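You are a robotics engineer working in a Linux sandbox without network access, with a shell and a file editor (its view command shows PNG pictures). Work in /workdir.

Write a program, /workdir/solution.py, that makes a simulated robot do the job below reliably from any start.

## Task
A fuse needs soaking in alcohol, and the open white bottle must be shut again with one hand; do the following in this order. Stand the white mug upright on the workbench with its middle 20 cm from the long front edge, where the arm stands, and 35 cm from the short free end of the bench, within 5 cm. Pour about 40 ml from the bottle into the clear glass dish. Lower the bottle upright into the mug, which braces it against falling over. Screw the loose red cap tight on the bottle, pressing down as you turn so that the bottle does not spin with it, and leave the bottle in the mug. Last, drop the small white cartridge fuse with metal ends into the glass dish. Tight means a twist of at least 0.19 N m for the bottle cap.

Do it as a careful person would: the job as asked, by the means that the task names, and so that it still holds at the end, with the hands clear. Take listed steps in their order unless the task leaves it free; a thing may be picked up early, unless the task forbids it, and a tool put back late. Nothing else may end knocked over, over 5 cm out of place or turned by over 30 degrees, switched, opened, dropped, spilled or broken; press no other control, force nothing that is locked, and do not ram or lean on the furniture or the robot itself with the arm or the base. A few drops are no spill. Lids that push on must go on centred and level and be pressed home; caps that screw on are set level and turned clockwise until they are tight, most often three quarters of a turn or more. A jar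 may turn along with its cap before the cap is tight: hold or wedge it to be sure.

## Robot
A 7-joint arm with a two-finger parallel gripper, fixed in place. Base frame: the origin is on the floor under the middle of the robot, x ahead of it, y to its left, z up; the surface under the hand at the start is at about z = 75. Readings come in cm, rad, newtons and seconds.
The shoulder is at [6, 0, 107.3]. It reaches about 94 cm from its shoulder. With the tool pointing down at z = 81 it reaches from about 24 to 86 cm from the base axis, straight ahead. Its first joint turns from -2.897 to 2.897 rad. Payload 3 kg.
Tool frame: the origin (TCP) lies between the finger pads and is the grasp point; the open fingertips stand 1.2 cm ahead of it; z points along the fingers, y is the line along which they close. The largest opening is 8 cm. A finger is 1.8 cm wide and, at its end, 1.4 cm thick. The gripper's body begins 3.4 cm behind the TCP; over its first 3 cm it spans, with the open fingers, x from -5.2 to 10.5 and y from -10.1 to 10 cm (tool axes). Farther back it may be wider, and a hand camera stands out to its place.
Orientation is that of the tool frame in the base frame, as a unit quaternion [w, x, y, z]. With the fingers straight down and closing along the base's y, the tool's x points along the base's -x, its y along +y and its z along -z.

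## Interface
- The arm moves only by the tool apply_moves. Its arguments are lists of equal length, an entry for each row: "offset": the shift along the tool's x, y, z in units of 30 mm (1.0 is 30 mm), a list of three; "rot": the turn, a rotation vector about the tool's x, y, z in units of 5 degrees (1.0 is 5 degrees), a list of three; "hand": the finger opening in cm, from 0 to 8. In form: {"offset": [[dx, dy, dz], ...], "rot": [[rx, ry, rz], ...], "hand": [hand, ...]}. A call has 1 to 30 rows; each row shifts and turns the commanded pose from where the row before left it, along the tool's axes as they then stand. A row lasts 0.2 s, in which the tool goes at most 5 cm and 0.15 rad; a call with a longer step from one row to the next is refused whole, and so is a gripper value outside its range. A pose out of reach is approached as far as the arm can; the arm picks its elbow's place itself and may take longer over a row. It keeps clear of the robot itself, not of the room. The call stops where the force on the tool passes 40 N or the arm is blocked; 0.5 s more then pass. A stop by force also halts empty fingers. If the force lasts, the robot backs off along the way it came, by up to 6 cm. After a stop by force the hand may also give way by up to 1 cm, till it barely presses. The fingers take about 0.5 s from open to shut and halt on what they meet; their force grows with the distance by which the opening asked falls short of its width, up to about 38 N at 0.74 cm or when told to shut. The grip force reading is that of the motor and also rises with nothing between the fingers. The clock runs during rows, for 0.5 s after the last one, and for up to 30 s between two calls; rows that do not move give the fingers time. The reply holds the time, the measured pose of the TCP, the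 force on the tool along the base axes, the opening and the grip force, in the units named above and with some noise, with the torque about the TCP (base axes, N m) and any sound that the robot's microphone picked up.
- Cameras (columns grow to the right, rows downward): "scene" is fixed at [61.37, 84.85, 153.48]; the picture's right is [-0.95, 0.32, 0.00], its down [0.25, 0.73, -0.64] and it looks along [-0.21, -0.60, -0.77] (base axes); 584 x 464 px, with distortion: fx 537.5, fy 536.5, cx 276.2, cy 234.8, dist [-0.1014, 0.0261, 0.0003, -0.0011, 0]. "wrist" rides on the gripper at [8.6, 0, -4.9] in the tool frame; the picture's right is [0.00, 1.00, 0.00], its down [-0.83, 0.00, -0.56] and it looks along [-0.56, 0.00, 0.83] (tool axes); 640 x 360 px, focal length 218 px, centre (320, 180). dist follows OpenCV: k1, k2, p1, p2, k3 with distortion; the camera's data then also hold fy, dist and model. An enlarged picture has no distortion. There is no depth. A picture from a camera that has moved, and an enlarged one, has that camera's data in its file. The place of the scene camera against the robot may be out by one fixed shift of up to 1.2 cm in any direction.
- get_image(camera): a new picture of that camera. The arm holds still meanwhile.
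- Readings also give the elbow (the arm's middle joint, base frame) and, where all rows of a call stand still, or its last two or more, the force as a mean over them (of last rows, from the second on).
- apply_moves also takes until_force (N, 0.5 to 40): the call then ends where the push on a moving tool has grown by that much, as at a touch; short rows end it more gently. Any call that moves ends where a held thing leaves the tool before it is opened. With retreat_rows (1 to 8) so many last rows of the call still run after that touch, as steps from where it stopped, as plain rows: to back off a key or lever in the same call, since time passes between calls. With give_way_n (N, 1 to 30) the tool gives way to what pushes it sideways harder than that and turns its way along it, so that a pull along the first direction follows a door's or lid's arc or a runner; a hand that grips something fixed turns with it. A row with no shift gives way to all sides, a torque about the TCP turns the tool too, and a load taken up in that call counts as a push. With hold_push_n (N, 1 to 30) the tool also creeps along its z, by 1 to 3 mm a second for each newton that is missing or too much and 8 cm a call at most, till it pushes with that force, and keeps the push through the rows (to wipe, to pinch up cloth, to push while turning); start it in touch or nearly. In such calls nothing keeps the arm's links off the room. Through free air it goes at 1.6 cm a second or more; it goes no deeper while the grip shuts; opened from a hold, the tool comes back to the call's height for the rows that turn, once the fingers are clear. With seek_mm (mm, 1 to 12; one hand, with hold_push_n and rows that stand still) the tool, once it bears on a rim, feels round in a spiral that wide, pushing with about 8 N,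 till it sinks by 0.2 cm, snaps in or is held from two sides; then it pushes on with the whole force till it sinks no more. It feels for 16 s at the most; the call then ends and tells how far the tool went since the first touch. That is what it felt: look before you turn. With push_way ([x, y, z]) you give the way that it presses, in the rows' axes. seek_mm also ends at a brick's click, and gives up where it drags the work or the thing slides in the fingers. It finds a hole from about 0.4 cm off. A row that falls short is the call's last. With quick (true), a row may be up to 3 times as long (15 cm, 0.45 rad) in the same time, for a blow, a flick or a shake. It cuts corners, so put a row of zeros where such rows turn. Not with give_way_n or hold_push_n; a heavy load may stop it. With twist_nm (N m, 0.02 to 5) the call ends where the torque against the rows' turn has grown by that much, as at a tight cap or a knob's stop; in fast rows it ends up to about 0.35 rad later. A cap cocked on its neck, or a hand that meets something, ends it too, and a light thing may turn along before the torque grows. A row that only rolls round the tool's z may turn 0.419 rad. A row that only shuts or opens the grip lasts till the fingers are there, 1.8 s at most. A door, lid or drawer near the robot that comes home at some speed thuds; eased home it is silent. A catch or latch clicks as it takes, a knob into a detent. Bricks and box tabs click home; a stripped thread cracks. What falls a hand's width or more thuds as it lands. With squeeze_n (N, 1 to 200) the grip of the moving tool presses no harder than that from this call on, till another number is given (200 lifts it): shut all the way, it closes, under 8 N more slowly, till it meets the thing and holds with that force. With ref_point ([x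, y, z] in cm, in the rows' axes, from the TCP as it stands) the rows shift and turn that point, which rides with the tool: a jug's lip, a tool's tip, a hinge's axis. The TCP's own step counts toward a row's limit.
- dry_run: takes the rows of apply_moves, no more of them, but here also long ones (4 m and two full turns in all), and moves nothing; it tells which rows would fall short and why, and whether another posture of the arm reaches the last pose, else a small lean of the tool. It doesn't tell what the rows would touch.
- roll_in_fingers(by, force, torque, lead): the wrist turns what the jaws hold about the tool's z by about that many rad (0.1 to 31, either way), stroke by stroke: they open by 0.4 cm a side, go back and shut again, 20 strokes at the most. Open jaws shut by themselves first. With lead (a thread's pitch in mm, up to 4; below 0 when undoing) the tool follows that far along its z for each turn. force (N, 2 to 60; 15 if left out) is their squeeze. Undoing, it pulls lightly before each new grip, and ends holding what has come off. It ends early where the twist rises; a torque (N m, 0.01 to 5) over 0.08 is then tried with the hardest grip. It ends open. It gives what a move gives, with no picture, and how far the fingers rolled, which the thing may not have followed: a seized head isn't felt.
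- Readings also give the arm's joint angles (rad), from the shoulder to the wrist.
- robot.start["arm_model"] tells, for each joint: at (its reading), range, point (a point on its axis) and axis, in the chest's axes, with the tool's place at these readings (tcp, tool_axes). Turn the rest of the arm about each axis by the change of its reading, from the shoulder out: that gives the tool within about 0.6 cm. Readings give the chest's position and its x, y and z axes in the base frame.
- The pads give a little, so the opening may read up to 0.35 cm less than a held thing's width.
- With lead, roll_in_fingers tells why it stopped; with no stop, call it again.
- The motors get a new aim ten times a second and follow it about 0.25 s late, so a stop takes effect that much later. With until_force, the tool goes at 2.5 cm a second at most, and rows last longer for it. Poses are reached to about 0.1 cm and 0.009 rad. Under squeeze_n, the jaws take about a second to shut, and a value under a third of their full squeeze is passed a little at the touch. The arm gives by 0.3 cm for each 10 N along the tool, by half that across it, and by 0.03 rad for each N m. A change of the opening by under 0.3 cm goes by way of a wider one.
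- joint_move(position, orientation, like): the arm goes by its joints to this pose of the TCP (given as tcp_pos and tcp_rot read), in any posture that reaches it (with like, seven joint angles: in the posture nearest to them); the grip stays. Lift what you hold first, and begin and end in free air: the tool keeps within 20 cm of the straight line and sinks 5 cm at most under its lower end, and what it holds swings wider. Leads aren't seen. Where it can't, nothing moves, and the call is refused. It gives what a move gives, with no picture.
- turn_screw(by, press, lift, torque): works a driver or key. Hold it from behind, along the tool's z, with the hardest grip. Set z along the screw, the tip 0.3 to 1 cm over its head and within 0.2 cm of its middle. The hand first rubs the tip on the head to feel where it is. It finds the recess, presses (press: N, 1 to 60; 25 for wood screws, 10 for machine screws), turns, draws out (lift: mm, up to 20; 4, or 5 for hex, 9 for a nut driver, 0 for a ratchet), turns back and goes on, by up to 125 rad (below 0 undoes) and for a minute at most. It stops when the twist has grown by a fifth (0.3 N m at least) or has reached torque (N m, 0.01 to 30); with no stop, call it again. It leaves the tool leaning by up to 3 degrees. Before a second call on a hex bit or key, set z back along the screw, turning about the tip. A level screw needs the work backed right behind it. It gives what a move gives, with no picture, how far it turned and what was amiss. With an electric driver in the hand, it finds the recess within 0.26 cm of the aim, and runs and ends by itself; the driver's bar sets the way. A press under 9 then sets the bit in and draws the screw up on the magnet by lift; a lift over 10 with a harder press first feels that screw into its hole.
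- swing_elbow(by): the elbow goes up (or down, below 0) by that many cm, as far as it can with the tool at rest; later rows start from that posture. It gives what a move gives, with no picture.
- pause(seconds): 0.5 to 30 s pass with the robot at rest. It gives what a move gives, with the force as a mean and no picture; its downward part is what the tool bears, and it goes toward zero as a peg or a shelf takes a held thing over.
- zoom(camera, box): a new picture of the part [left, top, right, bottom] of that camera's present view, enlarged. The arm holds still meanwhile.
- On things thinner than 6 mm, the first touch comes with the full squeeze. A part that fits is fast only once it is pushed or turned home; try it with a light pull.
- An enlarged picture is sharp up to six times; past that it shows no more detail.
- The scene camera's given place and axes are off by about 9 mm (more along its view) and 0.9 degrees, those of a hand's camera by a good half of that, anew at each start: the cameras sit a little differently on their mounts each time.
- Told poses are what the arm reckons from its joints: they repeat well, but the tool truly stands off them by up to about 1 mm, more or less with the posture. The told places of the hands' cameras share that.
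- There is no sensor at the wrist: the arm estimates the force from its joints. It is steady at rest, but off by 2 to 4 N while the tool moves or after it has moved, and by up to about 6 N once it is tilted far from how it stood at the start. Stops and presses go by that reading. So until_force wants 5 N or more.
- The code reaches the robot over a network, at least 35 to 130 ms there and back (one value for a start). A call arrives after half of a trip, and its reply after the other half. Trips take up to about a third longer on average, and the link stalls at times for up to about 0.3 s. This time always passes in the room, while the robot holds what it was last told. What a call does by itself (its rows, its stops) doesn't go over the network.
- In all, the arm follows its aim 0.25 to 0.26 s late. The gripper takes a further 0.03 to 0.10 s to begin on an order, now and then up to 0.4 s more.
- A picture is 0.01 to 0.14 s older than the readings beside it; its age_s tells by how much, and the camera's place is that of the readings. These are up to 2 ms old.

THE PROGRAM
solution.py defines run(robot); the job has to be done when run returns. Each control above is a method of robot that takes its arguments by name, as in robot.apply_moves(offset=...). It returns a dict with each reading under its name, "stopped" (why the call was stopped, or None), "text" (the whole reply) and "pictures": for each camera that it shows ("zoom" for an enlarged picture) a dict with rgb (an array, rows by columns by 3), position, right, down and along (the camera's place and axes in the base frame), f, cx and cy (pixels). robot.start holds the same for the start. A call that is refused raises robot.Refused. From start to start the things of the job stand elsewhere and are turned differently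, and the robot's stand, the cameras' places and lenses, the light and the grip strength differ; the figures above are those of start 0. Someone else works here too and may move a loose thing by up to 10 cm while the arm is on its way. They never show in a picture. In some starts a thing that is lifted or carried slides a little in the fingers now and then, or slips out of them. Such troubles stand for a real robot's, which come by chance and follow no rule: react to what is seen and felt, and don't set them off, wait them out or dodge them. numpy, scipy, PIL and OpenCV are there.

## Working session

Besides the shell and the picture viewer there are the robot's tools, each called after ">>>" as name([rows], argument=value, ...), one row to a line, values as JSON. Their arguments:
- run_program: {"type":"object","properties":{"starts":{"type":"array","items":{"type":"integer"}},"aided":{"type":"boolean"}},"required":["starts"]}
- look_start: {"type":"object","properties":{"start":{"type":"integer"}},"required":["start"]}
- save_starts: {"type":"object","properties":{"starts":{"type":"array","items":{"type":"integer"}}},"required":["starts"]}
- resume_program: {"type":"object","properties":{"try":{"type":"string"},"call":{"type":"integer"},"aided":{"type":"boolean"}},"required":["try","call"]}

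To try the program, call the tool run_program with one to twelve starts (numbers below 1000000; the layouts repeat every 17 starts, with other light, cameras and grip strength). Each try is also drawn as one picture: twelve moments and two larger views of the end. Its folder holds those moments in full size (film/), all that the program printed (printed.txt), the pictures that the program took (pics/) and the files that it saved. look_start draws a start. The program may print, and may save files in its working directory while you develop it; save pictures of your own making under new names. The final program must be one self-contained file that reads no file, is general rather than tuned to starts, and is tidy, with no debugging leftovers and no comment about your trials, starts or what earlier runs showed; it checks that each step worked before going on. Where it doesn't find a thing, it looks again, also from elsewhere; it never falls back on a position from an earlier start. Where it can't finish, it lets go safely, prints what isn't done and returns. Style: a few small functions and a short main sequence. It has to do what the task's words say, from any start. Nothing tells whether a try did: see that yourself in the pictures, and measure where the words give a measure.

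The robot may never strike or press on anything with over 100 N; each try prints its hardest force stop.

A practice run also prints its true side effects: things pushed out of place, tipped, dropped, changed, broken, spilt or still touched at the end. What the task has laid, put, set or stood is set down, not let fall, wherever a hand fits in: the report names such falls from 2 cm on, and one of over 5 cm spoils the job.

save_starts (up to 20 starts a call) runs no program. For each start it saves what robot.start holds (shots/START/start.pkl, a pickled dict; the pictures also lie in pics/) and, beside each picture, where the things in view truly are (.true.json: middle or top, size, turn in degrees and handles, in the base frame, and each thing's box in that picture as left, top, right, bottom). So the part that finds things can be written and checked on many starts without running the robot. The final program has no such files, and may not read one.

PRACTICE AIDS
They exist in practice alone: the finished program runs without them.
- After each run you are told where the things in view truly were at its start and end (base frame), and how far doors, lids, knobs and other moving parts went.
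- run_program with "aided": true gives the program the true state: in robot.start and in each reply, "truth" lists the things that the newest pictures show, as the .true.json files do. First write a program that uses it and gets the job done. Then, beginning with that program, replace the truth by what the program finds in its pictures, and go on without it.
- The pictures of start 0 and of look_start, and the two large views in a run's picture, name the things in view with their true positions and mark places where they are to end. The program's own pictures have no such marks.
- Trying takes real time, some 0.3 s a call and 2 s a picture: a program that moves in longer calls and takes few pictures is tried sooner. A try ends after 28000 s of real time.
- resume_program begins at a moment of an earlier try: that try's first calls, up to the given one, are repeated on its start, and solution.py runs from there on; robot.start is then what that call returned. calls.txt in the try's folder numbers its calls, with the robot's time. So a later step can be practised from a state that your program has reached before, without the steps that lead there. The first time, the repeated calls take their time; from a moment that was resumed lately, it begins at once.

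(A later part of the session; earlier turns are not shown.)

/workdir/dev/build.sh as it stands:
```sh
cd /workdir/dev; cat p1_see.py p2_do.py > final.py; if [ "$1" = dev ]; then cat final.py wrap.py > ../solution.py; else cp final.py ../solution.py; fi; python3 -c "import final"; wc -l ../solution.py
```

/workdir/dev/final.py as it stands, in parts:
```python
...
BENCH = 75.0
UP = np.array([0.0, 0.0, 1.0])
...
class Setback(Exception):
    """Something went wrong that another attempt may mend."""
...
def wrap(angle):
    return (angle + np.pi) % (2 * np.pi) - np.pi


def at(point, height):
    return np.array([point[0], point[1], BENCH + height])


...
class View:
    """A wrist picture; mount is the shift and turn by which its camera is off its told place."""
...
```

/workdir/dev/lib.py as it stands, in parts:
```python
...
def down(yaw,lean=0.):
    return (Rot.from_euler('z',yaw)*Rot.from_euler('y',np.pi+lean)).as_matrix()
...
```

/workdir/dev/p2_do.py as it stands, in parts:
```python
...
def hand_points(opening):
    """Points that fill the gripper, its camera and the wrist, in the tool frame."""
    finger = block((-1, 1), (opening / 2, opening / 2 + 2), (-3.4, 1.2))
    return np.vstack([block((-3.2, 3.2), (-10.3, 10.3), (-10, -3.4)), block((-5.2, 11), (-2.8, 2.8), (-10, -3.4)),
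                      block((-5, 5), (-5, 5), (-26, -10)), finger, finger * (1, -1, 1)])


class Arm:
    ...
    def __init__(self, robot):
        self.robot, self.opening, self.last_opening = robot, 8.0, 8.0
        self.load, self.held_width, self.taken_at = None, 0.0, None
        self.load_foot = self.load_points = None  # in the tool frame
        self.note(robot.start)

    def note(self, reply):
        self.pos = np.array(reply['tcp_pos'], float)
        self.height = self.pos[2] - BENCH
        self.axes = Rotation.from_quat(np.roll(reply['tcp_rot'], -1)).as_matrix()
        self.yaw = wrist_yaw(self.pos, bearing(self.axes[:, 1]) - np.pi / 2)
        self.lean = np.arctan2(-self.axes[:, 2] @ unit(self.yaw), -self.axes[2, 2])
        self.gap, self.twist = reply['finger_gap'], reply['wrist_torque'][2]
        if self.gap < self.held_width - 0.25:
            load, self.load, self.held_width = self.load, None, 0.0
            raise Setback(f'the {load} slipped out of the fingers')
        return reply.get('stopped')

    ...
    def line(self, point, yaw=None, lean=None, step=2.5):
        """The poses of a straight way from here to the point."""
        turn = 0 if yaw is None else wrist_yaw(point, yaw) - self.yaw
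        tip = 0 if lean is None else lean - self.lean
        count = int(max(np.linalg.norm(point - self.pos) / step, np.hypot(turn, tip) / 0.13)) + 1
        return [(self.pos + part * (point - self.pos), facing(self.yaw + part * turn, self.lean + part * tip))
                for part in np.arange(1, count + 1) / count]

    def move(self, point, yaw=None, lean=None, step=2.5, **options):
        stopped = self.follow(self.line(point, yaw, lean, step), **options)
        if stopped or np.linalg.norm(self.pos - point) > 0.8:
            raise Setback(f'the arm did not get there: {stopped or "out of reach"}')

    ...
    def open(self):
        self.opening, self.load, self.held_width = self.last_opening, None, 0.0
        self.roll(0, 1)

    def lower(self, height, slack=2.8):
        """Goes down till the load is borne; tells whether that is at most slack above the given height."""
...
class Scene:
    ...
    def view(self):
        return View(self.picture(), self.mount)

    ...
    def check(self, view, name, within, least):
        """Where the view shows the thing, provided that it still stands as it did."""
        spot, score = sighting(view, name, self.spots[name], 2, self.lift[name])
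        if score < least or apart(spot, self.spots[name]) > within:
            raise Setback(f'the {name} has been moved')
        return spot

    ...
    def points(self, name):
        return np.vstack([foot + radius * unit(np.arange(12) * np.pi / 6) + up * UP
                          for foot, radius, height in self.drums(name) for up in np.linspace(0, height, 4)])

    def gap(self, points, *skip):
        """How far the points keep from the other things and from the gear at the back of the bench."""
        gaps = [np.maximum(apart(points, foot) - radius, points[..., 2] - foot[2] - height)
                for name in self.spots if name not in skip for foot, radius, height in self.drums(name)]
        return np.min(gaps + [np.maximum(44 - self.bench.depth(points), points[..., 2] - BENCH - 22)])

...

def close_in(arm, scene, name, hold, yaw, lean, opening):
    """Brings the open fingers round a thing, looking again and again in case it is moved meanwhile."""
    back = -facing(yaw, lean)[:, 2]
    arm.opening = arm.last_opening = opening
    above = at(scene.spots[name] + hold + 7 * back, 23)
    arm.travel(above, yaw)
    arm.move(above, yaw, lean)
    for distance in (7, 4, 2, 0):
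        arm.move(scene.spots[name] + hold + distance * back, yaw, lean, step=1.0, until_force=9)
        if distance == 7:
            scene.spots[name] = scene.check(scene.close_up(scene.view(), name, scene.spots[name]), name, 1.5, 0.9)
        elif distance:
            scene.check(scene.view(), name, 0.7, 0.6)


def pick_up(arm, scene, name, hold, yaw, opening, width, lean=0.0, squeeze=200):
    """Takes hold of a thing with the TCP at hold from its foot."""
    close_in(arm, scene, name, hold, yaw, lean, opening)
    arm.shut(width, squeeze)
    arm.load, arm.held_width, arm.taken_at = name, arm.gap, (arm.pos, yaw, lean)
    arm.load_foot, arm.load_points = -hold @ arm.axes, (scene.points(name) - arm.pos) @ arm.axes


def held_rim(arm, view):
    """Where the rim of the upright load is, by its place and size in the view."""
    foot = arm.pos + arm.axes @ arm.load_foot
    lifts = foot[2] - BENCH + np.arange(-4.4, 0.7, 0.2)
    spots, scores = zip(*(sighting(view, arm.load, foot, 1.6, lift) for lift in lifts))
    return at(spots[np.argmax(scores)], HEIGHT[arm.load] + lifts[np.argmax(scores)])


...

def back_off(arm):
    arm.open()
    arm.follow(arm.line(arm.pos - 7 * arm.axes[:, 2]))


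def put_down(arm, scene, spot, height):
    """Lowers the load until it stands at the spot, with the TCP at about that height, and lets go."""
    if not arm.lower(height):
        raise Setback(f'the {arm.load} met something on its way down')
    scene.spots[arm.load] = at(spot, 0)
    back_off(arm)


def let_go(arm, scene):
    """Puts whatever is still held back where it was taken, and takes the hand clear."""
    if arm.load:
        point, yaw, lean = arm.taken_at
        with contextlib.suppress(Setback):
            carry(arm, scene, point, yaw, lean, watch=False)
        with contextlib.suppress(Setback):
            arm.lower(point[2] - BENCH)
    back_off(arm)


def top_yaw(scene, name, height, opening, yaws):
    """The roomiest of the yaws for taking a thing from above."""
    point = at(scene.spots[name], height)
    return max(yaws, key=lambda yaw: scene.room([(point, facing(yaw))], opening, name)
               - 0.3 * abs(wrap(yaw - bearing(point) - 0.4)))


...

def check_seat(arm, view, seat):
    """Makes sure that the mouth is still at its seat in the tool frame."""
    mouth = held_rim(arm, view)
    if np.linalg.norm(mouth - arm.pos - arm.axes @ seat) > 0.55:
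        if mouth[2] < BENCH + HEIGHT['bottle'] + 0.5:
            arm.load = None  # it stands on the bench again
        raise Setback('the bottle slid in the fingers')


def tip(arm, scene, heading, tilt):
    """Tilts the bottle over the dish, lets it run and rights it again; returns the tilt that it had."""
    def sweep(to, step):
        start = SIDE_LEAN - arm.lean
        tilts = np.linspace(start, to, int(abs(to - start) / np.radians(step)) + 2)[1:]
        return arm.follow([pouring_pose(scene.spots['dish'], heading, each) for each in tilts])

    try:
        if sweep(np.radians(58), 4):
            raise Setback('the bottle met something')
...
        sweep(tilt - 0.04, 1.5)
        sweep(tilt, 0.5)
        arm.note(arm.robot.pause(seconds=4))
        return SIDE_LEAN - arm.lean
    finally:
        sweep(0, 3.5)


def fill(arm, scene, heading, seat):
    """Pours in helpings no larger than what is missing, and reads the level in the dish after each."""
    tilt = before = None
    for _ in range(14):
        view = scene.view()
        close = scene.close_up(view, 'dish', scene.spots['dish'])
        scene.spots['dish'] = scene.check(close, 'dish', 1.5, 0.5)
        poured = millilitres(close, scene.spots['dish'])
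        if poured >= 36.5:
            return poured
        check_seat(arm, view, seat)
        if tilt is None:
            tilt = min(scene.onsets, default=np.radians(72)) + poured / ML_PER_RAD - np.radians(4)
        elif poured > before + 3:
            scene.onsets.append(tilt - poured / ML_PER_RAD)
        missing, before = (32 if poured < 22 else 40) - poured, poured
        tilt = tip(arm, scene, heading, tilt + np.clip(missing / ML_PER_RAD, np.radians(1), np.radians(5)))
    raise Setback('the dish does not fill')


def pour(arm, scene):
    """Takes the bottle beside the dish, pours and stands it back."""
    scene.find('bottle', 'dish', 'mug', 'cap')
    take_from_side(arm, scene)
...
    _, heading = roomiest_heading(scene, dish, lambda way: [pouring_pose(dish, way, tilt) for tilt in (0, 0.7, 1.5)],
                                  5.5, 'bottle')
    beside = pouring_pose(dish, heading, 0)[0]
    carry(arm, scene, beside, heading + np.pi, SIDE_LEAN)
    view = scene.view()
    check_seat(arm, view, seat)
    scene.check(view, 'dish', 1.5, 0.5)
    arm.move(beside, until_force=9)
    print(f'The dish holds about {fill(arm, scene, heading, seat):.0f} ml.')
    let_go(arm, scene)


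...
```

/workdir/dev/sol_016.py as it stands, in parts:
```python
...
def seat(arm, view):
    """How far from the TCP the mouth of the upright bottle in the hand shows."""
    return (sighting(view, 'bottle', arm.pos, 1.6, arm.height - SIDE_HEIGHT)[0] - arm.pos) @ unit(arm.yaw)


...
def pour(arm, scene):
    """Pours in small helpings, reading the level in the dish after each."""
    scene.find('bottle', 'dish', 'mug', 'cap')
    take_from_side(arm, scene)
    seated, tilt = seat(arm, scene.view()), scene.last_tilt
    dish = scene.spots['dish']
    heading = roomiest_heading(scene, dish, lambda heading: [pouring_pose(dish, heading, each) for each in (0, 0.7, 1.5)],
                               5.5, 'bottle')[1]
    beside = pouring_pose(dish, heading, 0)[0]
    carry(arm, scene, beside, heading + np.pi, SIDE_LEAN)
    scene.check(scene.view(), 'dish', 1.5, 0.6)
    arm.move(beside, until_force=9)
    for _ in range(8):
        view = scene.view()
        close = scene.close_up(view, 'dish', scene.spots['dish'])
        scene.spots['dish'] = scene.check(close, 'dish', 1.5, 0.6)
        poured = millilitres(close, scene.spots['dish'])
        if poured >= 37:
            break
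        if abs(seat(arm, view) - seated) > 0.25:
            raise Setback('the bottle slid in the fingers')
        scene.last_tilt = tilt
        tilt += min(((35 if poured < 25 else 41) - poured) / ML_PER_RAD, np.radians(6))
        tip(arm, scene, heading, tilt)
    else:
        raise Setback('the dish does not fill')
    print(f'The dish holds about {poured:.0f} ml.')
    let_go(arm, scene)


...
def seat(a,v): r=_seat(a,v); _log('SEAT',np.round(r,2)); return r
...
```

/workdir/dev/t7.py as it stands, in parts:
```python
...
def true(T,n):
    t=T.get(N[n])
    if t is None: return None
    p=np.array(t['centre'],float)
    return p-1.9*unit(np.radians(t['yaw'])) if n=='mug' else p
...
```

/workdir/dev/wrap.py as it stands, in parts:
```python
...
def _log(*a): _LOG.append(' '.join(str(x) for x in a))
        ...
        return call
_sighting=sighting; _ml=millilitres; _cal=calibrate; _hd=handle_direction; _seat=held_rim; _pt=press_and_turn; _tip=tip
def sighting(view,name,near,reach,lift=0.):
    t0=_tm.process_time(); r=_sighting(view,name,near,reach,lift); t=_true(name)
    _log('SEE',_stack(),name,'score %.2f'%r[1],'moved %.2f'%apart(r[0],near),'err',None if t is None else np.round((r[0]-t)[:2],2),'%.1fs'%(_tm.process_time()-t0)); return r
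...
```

```bash
cd /workdir; cp dev/final.py dev/final_022.py; python3 - <<'E'
s=open('dev/p2_do.py').read()
def rep(a,b,n=1):
    global s
    assert s.count(a)==n,(a,s.count(a)); s=s.replace(a,b)
def between(a,b): return s[s.index(a):s.index(b)]
rep(between("        self.robot, self.opening, self.last_opening","        self.note(robot.start)"),
"        self.robot, self.load, self.opening, self.last_opening = robot, None, 8.0, 8.0\n")
rep(between("        if self.gap < self.held_width","        return reply.get"),
"""        if self.load and self.gap < self.load.width - 0.25:
            name, self.load = self.load.name, None
            raise Setback(f'the {name} slipped out of the fingers')
""")
rep("self.opening, self.load, self.held_width = self.last_opening, None, 0.0","self.opening, self.load = self.last_opening, None")
rep("def close_in(arm",'''class Load:
    """A thing in the hand: the pose in which it was taken, its outline in the tool frame and its seat."""

    def __init__(self, arm, scene, name):
        self.name, self.width, self.taken_at = name, arm.gap, (arm.pos, arm.yaw, arm.lean)
        self.spot, self.points = scene.spots[name], (scene.points(name) - arm.pos) @ arm.axes
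        self.view = scene.view()
        self.seat = self.place(self.view) if name in ('mug', 'bottle') else None

    def place(self, view):
        """Where its rim shows, by place and size, as though the hand had not moved since it took hold."""
        self.view.rgb = view.rgb
        lifts = np.arange(-4.4, 0.7, 0.2)
        spots, scores = zip(*(sighting(self.view, self.name, self.spot, 1.6, lift) for lift in lifts))
        return at(spots[np.argmax(scores)], lifts[np.argmax(scores)])


def check_hold(arm, view, within=0.55):
    """Makes sure that the load has not slid in the fingers."""
    load = arm.load
    if load.seat is not None and np.linalg.norm(load.place(view) - load.seat) > within:
        load.seat = None
        if sighting(view, load.name, arm.pos, 5)[1] >= 1:
            arm.load = None  # it stands on the bench again
        raise Setback(f'the {load.name} slid in the fingers')


def close_in(arm''')
rep(between("    arm.load, arm.held_width, arm.taken_at = name","def back_off"),'''    arm.load = Load(arm, scene, name)


def carry(arm, scene, to, yaw=None, lean=None, least=0.0):
    """Takes the load across to above a point, no higher than the things on the way call for."""
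    load = arm.load
    body = np.vstack([hand_points(arm.gap), load.points])
    swept = np.vstack([at(point, 0) + body @ axes.T for point, axes in arm.line(to, yaw, lean)])
    heights = max(load.taken_at[0][2] - BENCH + 2.5, arm.height, least) + np.arange(15)
    height = next((height for height in heights if scene.gap(swept + height * UP, load.name) > 2.2), heights[-1])
    arm.move(at(arm.pos, height), step=1.5)
    check_hold(arm, scene.view(), 1.7)
    arm.move(at(to, height), yaw, lean, step=2.0)


''')
rep("f'the {arm.load} met something","f'the {arm.load.name} met something")
rep("scene.spots[arm.load] = at","scene.spots[arm.load.name] = at")
rep(between("    if arm.load:\n        point, yaw","def top_yaw"),'''    if arm.load:
        point, yaw, lean = arm.load.taken_at
        with contextlib.suppress(Setback):
            carry(arm, scene, point, yaw, lean)
    if arm.load:
        with contextlib.suppress(Setback):
            arm.lower(point[2] - BENCH)
    back_off(arm)


''')
rep(between("def check_seat","def tip("),'')
rep("""        scene.check(scene.view(), 'dish', 0.8, 0.55)
""","""        view = scene.view()
        check_hold(arm, view, 0.7)
        scene.check(view, 'dish', 0.8, 0.55)
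""")
rep("    finally:\n        sweep(0, 3.5)","    finally:\n        if arm.load:\n            sweep(0, 3.5)")
rep("def fill(arm, scene, heading, seat)","def fill(arm, scene, heading)")
rep("fill(arm, scene, heading, seat)","fill(arm, scene, heading)")
rep("check_seat(arm, view, seat)","check_hold(arm, view)",2)
rep("seat, dish = (held_rim(arm, scene.view()) - arm.pos) @ arm.axes, scene.spots['dish']","dish = scene.spots['dish']")
open('dev/p2_do.py','w').write(s)
w=open('dev/wrap.py').read()
w=w.replace("_seat=held_rim","_seat=Load.place")
a=w.index("def held_rim"); b=w.index("def tip(")
w=w[:a]+"""def _place(s,v):
    n=len(_LOG); r=_seat(s,v); del _LOG[n:]
    if getattr(s,'seat',None) is not None: _log('SEAT','%s%.1f'%(s.name[0],np.linalg.norm(r-s.seat)))
    return r
Load.place=_place
"""+w[b:]
open('dev/wrap.py','w').write(w)
E
cd dev; sh build.sh dev; cd ..; cat > dev/t12.py <<'E'
import sys; sys.path.insert(0,'dev')
from t7 import *
import types
for r in sorted(glob.glob('runs/022*')+glob.glob('runs/021*')):
    D=pickle.load(open(r+'/data.pkl','rb')); L=None; o=[]; prev=''
    for p in D['pics'][1:]:
        tag=p['tag']
        if not tag.startswith('pour') : continue
        if tag=='pour/view' and 'close_in' in prev:
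            L=object.__new__(Load); L.name='bottle'; L.spot=at(true(p['T'],'bottle'),0); L.view=View(p['pic'],D['mount']); L.seat=L.place(L.view); o.append('|')
        elif L and tag in('pour/view','pour/fill/view','pour/fill/tip/tip/view') and prev!='x':
            v=View(p['pic'],D['mount']); d=L.place(v)-L.seat
            o.append('%s%.2f(%.1f)'%('T' if 'tip' in tag else '',np.linalg.norm(d),sighting(v,'bottle',p['p'],5)[1]))
        prev=tag
    print(r[5:],*o)
E
export OMP_NUM_THREADS=1 OPENBLAS_NUM_THREADS=1; time python3 dev/t12.py
```

```text
899 ../solution.py
021_start12 | 0.00(0.7) 0.00(0.7) T0.21(0.9) 0.01(0.7) T0.21(0.8) 0.01(0.7) T0.21(0.7) 0.01(0.6) T0.21(0.6) 0.01(0.5)
021_start14 | 0.01(0.7) 0.01(0.6) T0.21(0.7) 0.03(0.7) T0.21(0.7) 0.04(0.7) T0.21(0.7) 0.04(0.7) T0.21(0.7) 0.03(0.7)
021_start16 | 0.01(0.4) 0.01(0.5) T0.04(0.7) 0.12(0.5) T0.12(0.3) 0.10(0.5) T0.11(0.5) 0.11(0.5) T0.11(0.6) 0.09(0.6)
021_start3 | 0.21(0.9) 0.21(0.8) T0.04(0.6) 0.21(0.8) T0.04(0.6) 0.21(0.8) T0.04(0.6) 0.21(0.9) T0.03(0.6) 0.21(0.9)
021_start6 | 0.20(0.5) 0.20(0.6) T0.05(0.7) 0.20(0.6) T0.05(0.8) 0.20(0.6) T0.05(0.8) 0.20(0.7) T0.04(0.7) 0.20(0.7)
021_start7
021_start9 | 0.02(0.4) 0.01(0.8) T0.03(0.7) 0.01(0.8) T0.03(0.6) 0.02(0.8) T0.02(0.6) 0.03(0.8) T0.03(0.7) 0.03(0.8)
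022_start23 | 0.01(0.4) 0.00(0.8) T0.02(0.6) 0.01(0.9) T0.02(0.6) 0.00(0.8) T0.20(0.6) 0.01(0.7) T0.02(0.6) 0.02(0.8)
022_start24 | 0.01(0.7) 0.01(0.9) | 0.02(0.9) 0.02(0.9) T0.21(0.8) 0.20(0.8) T0.01(0.7) 0.20(0.8) T0.20(0.8) 0.20(0.8) T0.01(0.7) 0.20(0.8)
022_start33 | 0.02(0.4) 0.02(0.5) T0.05(0.6) 0.01(0.6) T0.05(0.4) 0.01(0.6) T0.05(0.3) 0.01(0.6) T0.05(0.5) 0.01(0.6) T0.05(0.5) 0.01(0.6)
022_start34 | | 0.01(0.5) 0.02(0.8) T0.03(0.7) 0.03(0.9) T0.21(0.7) 0.03(0.9) T0.21(0.6) 0.04(0.9) T0.11(0.4) 0.12(0.9)
022_start35 | 0.01(0.4) 0.01(0.5) T0.03(0.6) 0.03(0.6) T0.04(0.6) 0.03(0.5) T0.04(0.6) 0.03(0.5) T0.04(0.6) 0.03(0.5)
022_start38 | 0.02(0.5) 0.03(0.8) T0.21(0.6) 0.02(0.8) T0.21(0.6) 0.03(0.8) T0.21(0.7) 0.02(0.8) T0.05(0.7) 0.02(0.8)
022_start6 | 0.01(0.5) 0.01(0.7) T0.22(0.8) 0.01(0.6) T0.22(0.9) 0.01(0.6) T0.22(0.8) 0.21(0.7) T0.22(0.7) 0.21(0.7)
022_start7 | 0.00(0.6) 0.00(0.7) T0.21(0.8) 0.01(0.7) T0.21(0.6) 0.41(0.7) | 0.01(0.8) 0.00(0.8) T0.21(0.8) 0.00(0.7) T0.21(0.8) 0.01(0.8) T0.21(0.8) 0.01(0.8) T0.21(0.8) 0.01(0.7)
real	2m16.973s
user	2m13.659s
sys	0m1.867s
```

```bash
cd /workdir; python3 - <<'E'
s=open('dev/p2_do.py').read()
a="""        if sighting(view, load.name, arm.pos, 5)[1] >= 1:
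            arm.load = None  # it stands on the bench again
"""
b="""        standing, hanging = (sighting(view, load.name, arm.pos, 5, lift)[1] for lift in (0, 1))
        if standing > max(hanging, 1.05):
            arm.load = None
"""
assert a in s; s=s.replace(a,b)
s=s.replace('"""Makes sure that the load has not slid in the fingers."""','"""Makes sure that the load has not slid; one that stands on the bench again counts as put down."""')
open('dev/p2_do.py','w').write(s)
E
cd dev; sh build.sh dev
```

```text
900 ../solution.py
```

>>> run_program(starts=[41,42,43,44,45,46,47,48,49,50], aided=true)

```text
start 41: the program ran to its end; ended at 649 s after 440 calls; force stops 0; side effects: solder was pushed out of place; solder is still touched; picture: runs/023_start41/film.png
truly, at the start (base frame, cm): mug middle [58.9, 19.9, 79.7], turned -79.0 degrees; workbench top top [77.1, 41.7, 75.0], turned -135.0 degrees; alcohol bottle middle [38.4, 49.6, 80.9], turned 175.0 degrees; glass dish middle [49.0, 39.5, 76.6], turned -14.0 degrees; cartridge fuse middle [28.3, 45.3, 75.3], turned -135.0 degrees
truly, at the end (base frame, cm): mug middle [25.5, 62.9, 79.7], turned -80.0 degrees; glass dish middle [49.0, 39.5, 76.6], turned -14.0 degrees; cartridge fuse middle [28.3, 45.3, 75.3], turned -135.0 degrees; solder wire dispenser middle [61.8, 43.7, 99.5], turned 44.0 degrees; fume extractor switch middle [78.9, 55.9, 88.3], turned to -12.0 degrees (shut -12.0, open 12.0); sensor board middle [67.2, 48.8, 75.6], turned -51.0 degrees; controller board middle [58.0, 58.0, 75.8], turned -38.0 degrees; fume extractor middle [78.1, 61.2, 82.4], turned -45.0 degrees; extractor rotor middle [77.6, 60.7, 81.5], turned to 0.0 degrees (shut 0.0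, open 360.0); antistatic brush middle [57.4, 73.0, 75.6], turned -127.0 degrees; cross screwdriver middle [46.3, 72.5, 76.5], turned -130.0 degrees; bottle cap middle [25.1, 64.7, 87.1], turned -31.0 degrees
truly, parts that move: fume extractor switch turns from -12 (shut) to 12 (open) degrees: -12 at the start, -12 to -12 on the way, -12 at the end; extractor rotor turns from 0 (shut) to 360 (open) degrees: 0 at the start, 0 to 0 on the way, 0 at the end; temperature knob turns from 0 (shut) to 240 (open) degrees: 0 at the start, 0 to 0 on the way, 0 at the end
pour: the bottle slipped out of the fingers
pour: the bottle slid in the fingers
The dish holds about 42 ml.
drop_fuse: the fingers shut to 0.04 cm instead of 0.58
drop_fuse: the fingers shut to 0.0 cm instead of 0.58
drop_fuse: the fingers shut to 0.0 cm instead of 0.58
drop_fuse: the fingers shut to 0.04 cm instead of 0.58
drop_fuse: the fingers shut to 0.0 cm instead of 0.58
drop_fuse: the fingers shut to 0.04 cm instead of 0.58
drop_fuse: the fingers shut to 0.0 cm instead of 0.58
drop_fuse: the fingers shut to 0.0 cm instead of 0.58
Not done: drop_fuse

start 42: the program ran to its end; ended at 348 s after 233 calls; force stops 0; side effects: none; picture: runs/023_start42/film.png
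truly, at the start (base frame, cm): mug middle [58.4, 19.7, 79.7], turned -121.0 degrees; workbench top top [80.6, 45.3, 75.0], turned -135.0 degrees; alcohol bottle middle [43.8, 48.4, 80.9], turned 175.0 degrees; glass dish middle [55.7, 43.4, 76.6], turned 55.0 degrees; cartridge fuse middle [31.8, 48.8, 75.3], turned -135.0 degrees
truly, at the end (base frame, cm): mug middle [28.3, 66.4, 79.7], turned -121.0 degrees; workbench top top [80.6, 45.3, 75.0], turned -135.0 degrees; alcohol bottle middle [28.7, 67.8, 81.6], turned -109.0 degrees; glass dish middle [55.7, 43.4, 76.6], turned 55.0 degrees; solder wire dispenser middle [64.6, 46.5, 75.8], turned 47.0 degrees; sensor board middle [70.7, 52.3, 75.6], turned -51.0 degrees; controller board middle [61.5, 61.5, 75.8], turned -38.0 degrees; fume extractor switch middle [82.5, 59.4, 88.3], turned to -12.0 degrees (shut -12.0, open 12.0); soldering iron middle [86.0, 52.2, 79.4], turned -45.0 degrees; extractor rotor middle [81.2, 64.2, 81.5], turned to 0.0 degrees (shut 0.0, open 360.0); fume extractor middle [81.7, 64.7, 82.4], turned -45.0 degrees; bottle cap middle [28.7, 67.8, 87.1], turned -32.0 degrees; soldering iron cord middle [85.5, 37.7, 75.7]; antistatic brush middle [60.9, 76.5, 75.6], turned -127.0 degrees; cross screwdriver middle [49.9, 76.0, 76.5], turned -130.0 degrees; soldering iron stand middle [88.0, 54.1, 77.9], turned -135.0 degrees
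truly, parts that move: fume extractor switch turns from -12 (shut) to 12 (open) degrees: -12 at the start, -12 to -12 on the way, -12 at the end; extractor rotor turns from 0 (shut) to 360 (open) degrees: 0 at the start, 0 to 0 on the way, 0 at the end
The dish holds about 38 ml.
All done.

start 43: the program ran to its end; ended at 387 s after 266 calls; force stops 0; side effects: none; picture: runs/023_start43/film.png
truly, at the start (base frame, cm): mug middle [72.7, 22.2, 79.7], turned 131.0 degrees; workbench top top [87.7, 38.2, 75.0], turned -135.0 degrees; alcohol bottle middle [58.5, 48.7, 80.9], turned 82.0 degrees; glass dish middle [46.7, 37.9, 76.6], turned 124.0 degrees; cartridge fuse middle [38.9, 41.7, 75.3], turned -135.0 degrees; bottle cap middle [50.9, 29.7, 75.7], turned -135.0 degrees
truly, at the end (base frame, cm): mug middle [35.5, 60.0, 79.7], turned 126.0 degrees; alcohol bottle middle [36.1, 58.3, 81.6], turned 175.0 degrees; glass dish middle [46.7, 37.9, 76.6], turned 124.0 degrees; bottle cap middle [36.1, 58.3, 87.1], turned -62.0 degrees; solder wire dispenser middle [71.6, 39.5, 75.8], turned 47.0 degrees; controller board middle [68.6, 54.5, 75.8], turned -38.0 degrees; sensor board middle [77.8, 45.3, 75.6], turned -51.0 degrees; cross screwdriver middle [56.9, 69.0, 76.5], turned -130.0 degrees; antistatic brush middle [68.0, 69.5, 75.6], turned -127.0 degrees
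truly, parts that move: fume extractor switch turns from -12 (shut) to 12 (open) degrees: -12 at the start, -12 to -12 on the way, -12 at the end; extractor rotor turns from 0 (shut) to 360 (open) degrees: 0 at the start, 0 to 0 on the way, 0 at the end; temperature knob turns from 0 (shut) to 240 (open) degrees: 0 at the start, 0 to 0 on the way, 0 at the end; soldering station switch turns from -12 (shut) to 12 (open) degrees: -12 at the start, -12 to -12 on the way, -12 at the end
The dish holds about 42 ml.
lower_bottle: the bottle slipped out of the fingers
All done.

start 44: the program ran to its end; ended at 367 s after 254 calls; force stops 0; side effects: none; picture: runs/023_start44/film.png
truly, at the start (base frame, cm): mug middle [65.2, 23.9, 79.7], turned 20.0 degrees; workbench top top [87.7, 45.3, 75.0], turned -135.0 degrees; alcohol bottle middle [55.9, 59.0, 80.9], turned -20.0 degrees; glass dish middle [60.2, 46.5, 76.6], turned -116.0 degrees; cartridge fuse middle [38.9, 48.8, 75.3], turned -135.0 degrees; bottle cap middle [50.9, 36.8, 75.7], turned -135.0 degrees
truly, at the end (base frame, cm): mug middle [36.6, 67.1, 79.7], turned 20.0 degrees; workbench top top [87.7, 45.3, 75.0], turned -135.0 degrees; alcohol bottle middle [34.7, 66.5, 81.6], turned 49.0 degrees; glass dish middle [60.2, 46.5, 76.6], turned -116.0 degrees; solder wire dispenser middle [71.6, 46.5, 75.8], turned 47.0 degrees; controller board middle [68.6, 61.5, 75.8], turned -38.0 degrees; sensor board middle [77.8, 52.3, 75.6], turned -51.0 degrees; bottle cap middle [34.7, 66.5, 87.1], turned -30.0 degrees; extractor rotor middle [88.2, 64.2, 81.5], turned to 0.0 degrees (shut 0.0, open 360.0); fume extractor middle [88.7, 64.7, 82.4], turned -45.0 degrees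; soldering iron middle [93.1, 52.2, 79.4], turned -45.0 degrees; cross screwdriver middle [56.9, 76.0, 76.5], turned -130.0 degrees; antistatic brush middle [68.0, 76.5, 75.6], turned -127.0 degrees; soldering iron cord middle [92.6, 37.7, 75.7]; soldering iron stand middle [95.1, 54.1, 77.9], turned -135.0 degrees
truly, parts that move: fume extractor switch turns from -12 (shut) to 12 (open) degrees: -12 at the start, -12 to -12 on the way, -12 at the end; extractor rotor turns from 0 (shut) to 360 (open) degrees: 0 at the start, 0 to 0 on the way, 0 at the end
The dish holds about 44 ml.
All done.

start 45: the program ran to its end; ended at 399 s after 273 calls; force stops 0; side effects: none; picture: runs/023_start45/film.png
truly, at the start (base frame, cm): mug middle [58.2, 22.0, 79.7], turned 39.0 degrees; workbench top top [80.6, 45.3, 75.0], turned -135.0 degrees; alcohol bottle middle [36.9, 52.3, 80.9], turned 121.0 degrees; glass dish middle [53.4, 33.7, 76.6], turned 14.0 degrees; cartridge fuse middle [31.8, 48.8, 75.3], turned -135.0 degrees; bottle cap middle [43.8, 36.8, 75.7], turned -135.0 degrees
truly, at the end (base frame, cm): mug middle [29.2, 67.2, 79.7], turned 35.0 degrees; workbench top top [80.6, 45.3, 75.0], turned -135.0 degrees; alcohol bottle middle [27.6, 66.2, 81.6], turned 162.0 degrees; glass dish middle [53.4, 33.7, 76.6], turned 14.0 degrees; solder wire dispenser middle [64.5, 46.6, 75.8], turned 47.0 degrees; sensor board middle [70.7, 52.3, 75.6], turned -51.0 degrees; controller board middle [61.5, 61.5, 75.8], turned -38.0 degrees; soldering iron cord middle [85.5, 37.7, 75.7]; soldering iron middle [86.0, 52.2, 79.4], turned -45.0 degrees; bottle cap middle [27.6, 66.2, 87.1], turned -25.0 degrees
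truly, parts that move: extractor rotor turns from 0 (shut) to 360 (open) degrees: 0 at the start, 0 to 0 on the way, 0 at the end; fume extractor switch turns from -12 (shut) to 12 (open) degrees: -12 at the start, -12 to -12 on the way, -12 at the end
place_mug: the mug has been moved
The dish holds about 39 ml.
All done.

start 46: the program ran to its end; ended at 365 s after 251 calls; force stops 0; side effects: none; picture: runs/023_start46/film.png
truly, at the start (base frame, cm): mug middle [70.3, 25.7, 79.7], turned -47.0 degrees; alcohol bottle middle [44.7, 60.3, 80.9], turned 174.0 degrees; glass dish middle [63.7, 41.1, 76.6], turned -102.0 degrees; cartridge fuse middle [38.9, 48.8, 75.3], turned -135.0 degrees; bottle cap middle [50.9, 36.8, 75.7], turned -135.0 degrees
truly, at the end (base frame, cm): mug middle [35.3, 66.0, 79.7], turned -48.0 degrees; alcohol bottle middle [34.1, 67.4, 81.6], turned -118.0 degrees; glass dish middle [63.7, 41.1, 76.6], turned -102.0 degrees; solder wire dispenser middle [71.6, 46.6, 75.8], turned 47.0 degrees; sensor board middle [77.8, 52.3, 75.6], turned -51.0 degrees; controller board middle [68.6, 61.5, 75.8], turned -38.0 degrees; extractor rotor middle [88.2, 64.2, 81.5], turned to 0.0 degrees (shut 0.0, open 360.0); fume extractor middle [88.7, 64.7, 82.4], turned -45.0 degrees; bottle cap middle [34.1, 67.4, 87.1], turned -30.0 degrees; soldering iron stand middle [95.1, 54.1, 77.9], turned -135.0 degrees; antistatic brush middle [68.0, 76.5, 75.6], turned -127.0 degrees; cross screwdriver middle [56.9, 76.0, 76.5], turned -130.0 degrees
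truly, parts that move: extractor rotor turns from 0 (shut) to 360 (open) degrees: 0 at the start, 0 to 0 on the way, 0 at the end; temperature knob turns from 0 (shut) to 240 (open) degrees: 0 at the start, 0 to 0 on the way, 0 at the end; fume extractor switch turns from -12 (shut) to 12 (open) degrees: -12 at the start, -12 to -12 on the way, -12 at the end
The dish holds about 41 ml.
All done.

start 47: the program ran to its end; ended at 426 s after 324 calls; force stops 0; side effects: none; picture: runs/023_start47/film.png
truly, at the start (base frame, cm): mug middle [63.8, 27.6, 79.7], turned 106.0 degrees; workbench top top [84.1, 48.8, 75.0], turned -135.0 degrees; alcohol bottle middle [50.4, 50.4, 80.9], turned -26.0 degrees; glass dish middle [58.0, 43.8, 76.6], turned -135.0 degrees; cartridge fuse middle [35.4, 52.3, 75.3], turned -135.0 degrees
truly, at the end (base frame, cm): mug middle [32.3, 70.7, 79.7], turned 105.0 degrees; workbench top top [84.1, 48.8, 75.0], turned -135.0 degrees; alcohol bottle middle [50.5, 50.5, 80.9], turned -26.0 degrees; glass dish middle [58.0, 43.8, 76.6], turned -135.0 degrees; cartridge fuse middle [35.4, 52.3, 75.3], turned -135.0 degrees; bottle cap middle [47.4, 40.3, 75.7], turned -135.0 degrees; controller board middle [65.1, 65.1, 75.8], turned -38.0 degrees; solder wire dispenser middle [68.1, 50.1, 75.8], turned 47.0 degrees; cross screwdriver middle [53.4, 79.5, 76.5], turned -130.0 degrees; sensor board middle [74.2, 55.9, 75.6], turned -51.0 degrees; antistatic brush middle [64.5, 80.1, 75.6], turned -127.0 degrees; fume extractor switch middle [86.0, 62.9, 88.3], turned to -12.0 degrees (shut -12.0, open 12.0)
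truly, parts that move: extractor rotor turns from 0 (shut) to 360 (open) degrees: 0 at the start, 0 to 0 on the way, 0 at the end; fume extractor switch turns from -12 (shut) to 12 (open) degrees: -12 at the start, -12 to -12 on the way, -12 at the end
pour: the bottle slid in the fingers
pour: the bottle slid in the fingers
pour: the bottle slid in the fingers
pour: the bottle slid in the fingers
pour: the bottle slid in the fingers
pour: the bottle slid in the fingers
pour: the bottle slid in the fingers
pour: the bottle slid in the fingers
Not done: pour, lower_bottle, set_cap, tighten_cap, drop_fuse

start 48: the program ran to its end; ended at 378 s after 255 calls; force stops 0; side effects: none; picture: runs/023_start48/film.png
truly, at the start (base frame, cm): mug middle [56.4, 16.1, 79.7], turned -66.0 degrees; workbench top top [80.6, 38.2, 75.0], turned -135.0 degrees; alcohol bottle middle [45.9, 43.1, 80.9], turned -47.0 degrees; glass dish middle [59.8, 31.8, 76.6], turned -80.0 degrees; cartridge fuse middle [31.8, 41.7, 75.3], turned -135.0 degrees; bottle cap middle [43.8, 29.7, 75.7], turned -135.0 degrees
truly, at the end (base frame, cm): mug middle [29.2, 59.3, 79.7], turned -67.0 degrees; workbench top top [80.6, 38.2, 75.0], turned -135.0 degrees; alcohol bottle middle [28.5, 61.0, 81.6], turned 24.0 degrees; glass dish middle [59.8, 31.8, 76.6], turned -80.0 degrees; solder wire dispenser middle [64.6, 39.5, 75.8], turned 47.0 degrees; sensor board middle [70.7, 45.3, 75.6], turned -51.0 degrees; controller board middle [61.5, 54.5, 75.8], turned -38.0 degrees; soldering iron middle [86.0, 45.1, 79.4], turned -45.0 degrees; soldering iron cord middle [85.5, 30.7, 75.7]; extractor rotor middle [81.2, 57.2, 81.5], turned to 0.0 degrees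 (shut 0.0, open 360.0); fume extractor middle [81.7, 57.6, 82.4], turned -45.0 degrees; soldering iron stand middle [88.0, 47.0, 77.9], turned -135.0 degrees; antistatic brush middle [60.9, 69.5, 75.6], turned -127.0 degrees; bottle cap middle [28.5, 61.0, 87.1], turned -27.0 degrees
truly, parts that move: fume extractor switch turns from -12 (shut) to 12 (open) degrees: -12 at the start, -12 to -12 on the way, -12 at the end; extractor rotor turns from 0 (shut) to 360 (open) degrees: 0 at the start, 0 to 0 on the way, 0 at the end; temperature knob turns from 0 (shut) to 240 (open) degrees: 0 at the start, 0 to 0 on the way, 0 at the end
pour: the bottle slid in the fingers
The dish holds about 40 ml.
All done.

start 49: the program ran to its end; ended at 450 s after 284 calls; force stops 0; side effects: none; picture: runs/023_start49/film.png
truly, at the start (base frame, cm): mug middle [70.9, 28.0, 79.7], turned 26.0 degrees; workbench top top [87.7, 45.3, 75.0], turned -135.0 degrees; alcohol bottle middle [56.9, 56.6, 80.9], turned -15.0 degrees; glass dish middle [61.3, 34.2, 76.6], turned -42.0 degrees; cartridge fuse middle [38.9, 48.8, 75.3], turned -135.0 degrees
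truly, at the end (base frame, cm): mug middle [36.2, 66.6, 79.7], turned 25.0 degrees; workbench top top [87.7, 45.3, 75.0], turned -135.0 degrees; alcohol bottle middle [34.4, 65.9, 81.6], turned 56.0 degrees; glass dish middle [61.3, 34.2, 76.6], turned -42.0 degrees; solder wire dispenser middle [71.6, 46.5, 75.8], turned 47.0 degrees; sensor board middle [77.8, 52.3, 75.6], turned -51.0 degrees; controller board middle [68.6, 61.5, 75.8], turned -38.0 degrees; fume extractor switch middle [89.5, 59.4, 88.3], turned to -12.0 degrees (shut -12.0, open 12.0); soldering iron cord middle [92.6, 37.7, 75.7]; soldering iron middle [93.1, 52.2, 79.4], turned -45.0 degrees; bottle cap middle [34.4, 65.9, 87.1], turned -31.0 degrees; extractor rotor middle [88.2, 64.2, 81.5], turned to 0.0 degrees (shut 0.0, open 360.0); fume extractor middle [88.7, 64.7, 82.4], turned -45.0 degrees
truly, parts that move: fume extractor switch turns from -12 (shut) to 12 (open) degrees: -12 at the start, -12 to -12 on the way, -12 at the end; extractor rotor turns from 0 (shut) to 360 (open) degrees: 0 at the start, 0 to 0 on the way, 0 at the end
pour: the bottle slipped out of the fingers
The dish holds about 43 ml.
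All done.

start 50: the program ran to its end; ended at 410 s after 264 calls; force stops 0; side effects: none; picture: runs/023_start50/film.png
truly, at the start (base frame, cm): mug middle [72.6, 18.7, 79.7], turned -78.0 degrees; workbench top top [87.7, 38.2, 75.0], turned -135.0 degrees; alcohol bottle middle [49.1, 55.0, 80.9], turned -65.0 degrees; glass dish middle [59.6, 24.7, 76.6], turned 57.0 degrees; cartridge fuse middle [38.9, 41.7, 75.3], turned -135.0 degrees
truly, at the end (base frame, cm): mug middle [35.8, 59.3, 79.7], turned -77.0 degrees; workbench top top [87.7, 38.2, 75.0], turned -135.0 degrees; alcohol bottle middle [35.4, 61.0, 81.6], turned -6.0 degrees; glass dish middle [59.6, 24.7, 76.6], turned 57.0 degrees; solder wire dispenser middle [71.6, 39.5, 75.8], turned 47.0 degrees; sensor board middle [77.8, 45.3, 75.6], turned -51.0 degrees; controller board middle [68.6, 54.4, 75.8], turned -38.0 degrees; soldering iron cord middle [92.6, 30.6, 75.7]; soldering iron middle [93.1, 45.1, 79.4], turned -45.0 degrees
truly, parts that move: fume extractor switch turns from -12 (shut) to 12 (open) degrees: -12 at the start, -12 to -12 on the way, -12 at the end; extractor rotor turns from 0 (shut) to 360 (open) degrees: 0 at the start, 0 to 0 on the way, 0 at the end; temperature knob turns from 0 (shut) to 240 (open) degrees: 0 at the start, 0 to 0 on the way, 0 at the end
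The dish holds about 40 ml.
All done.
```

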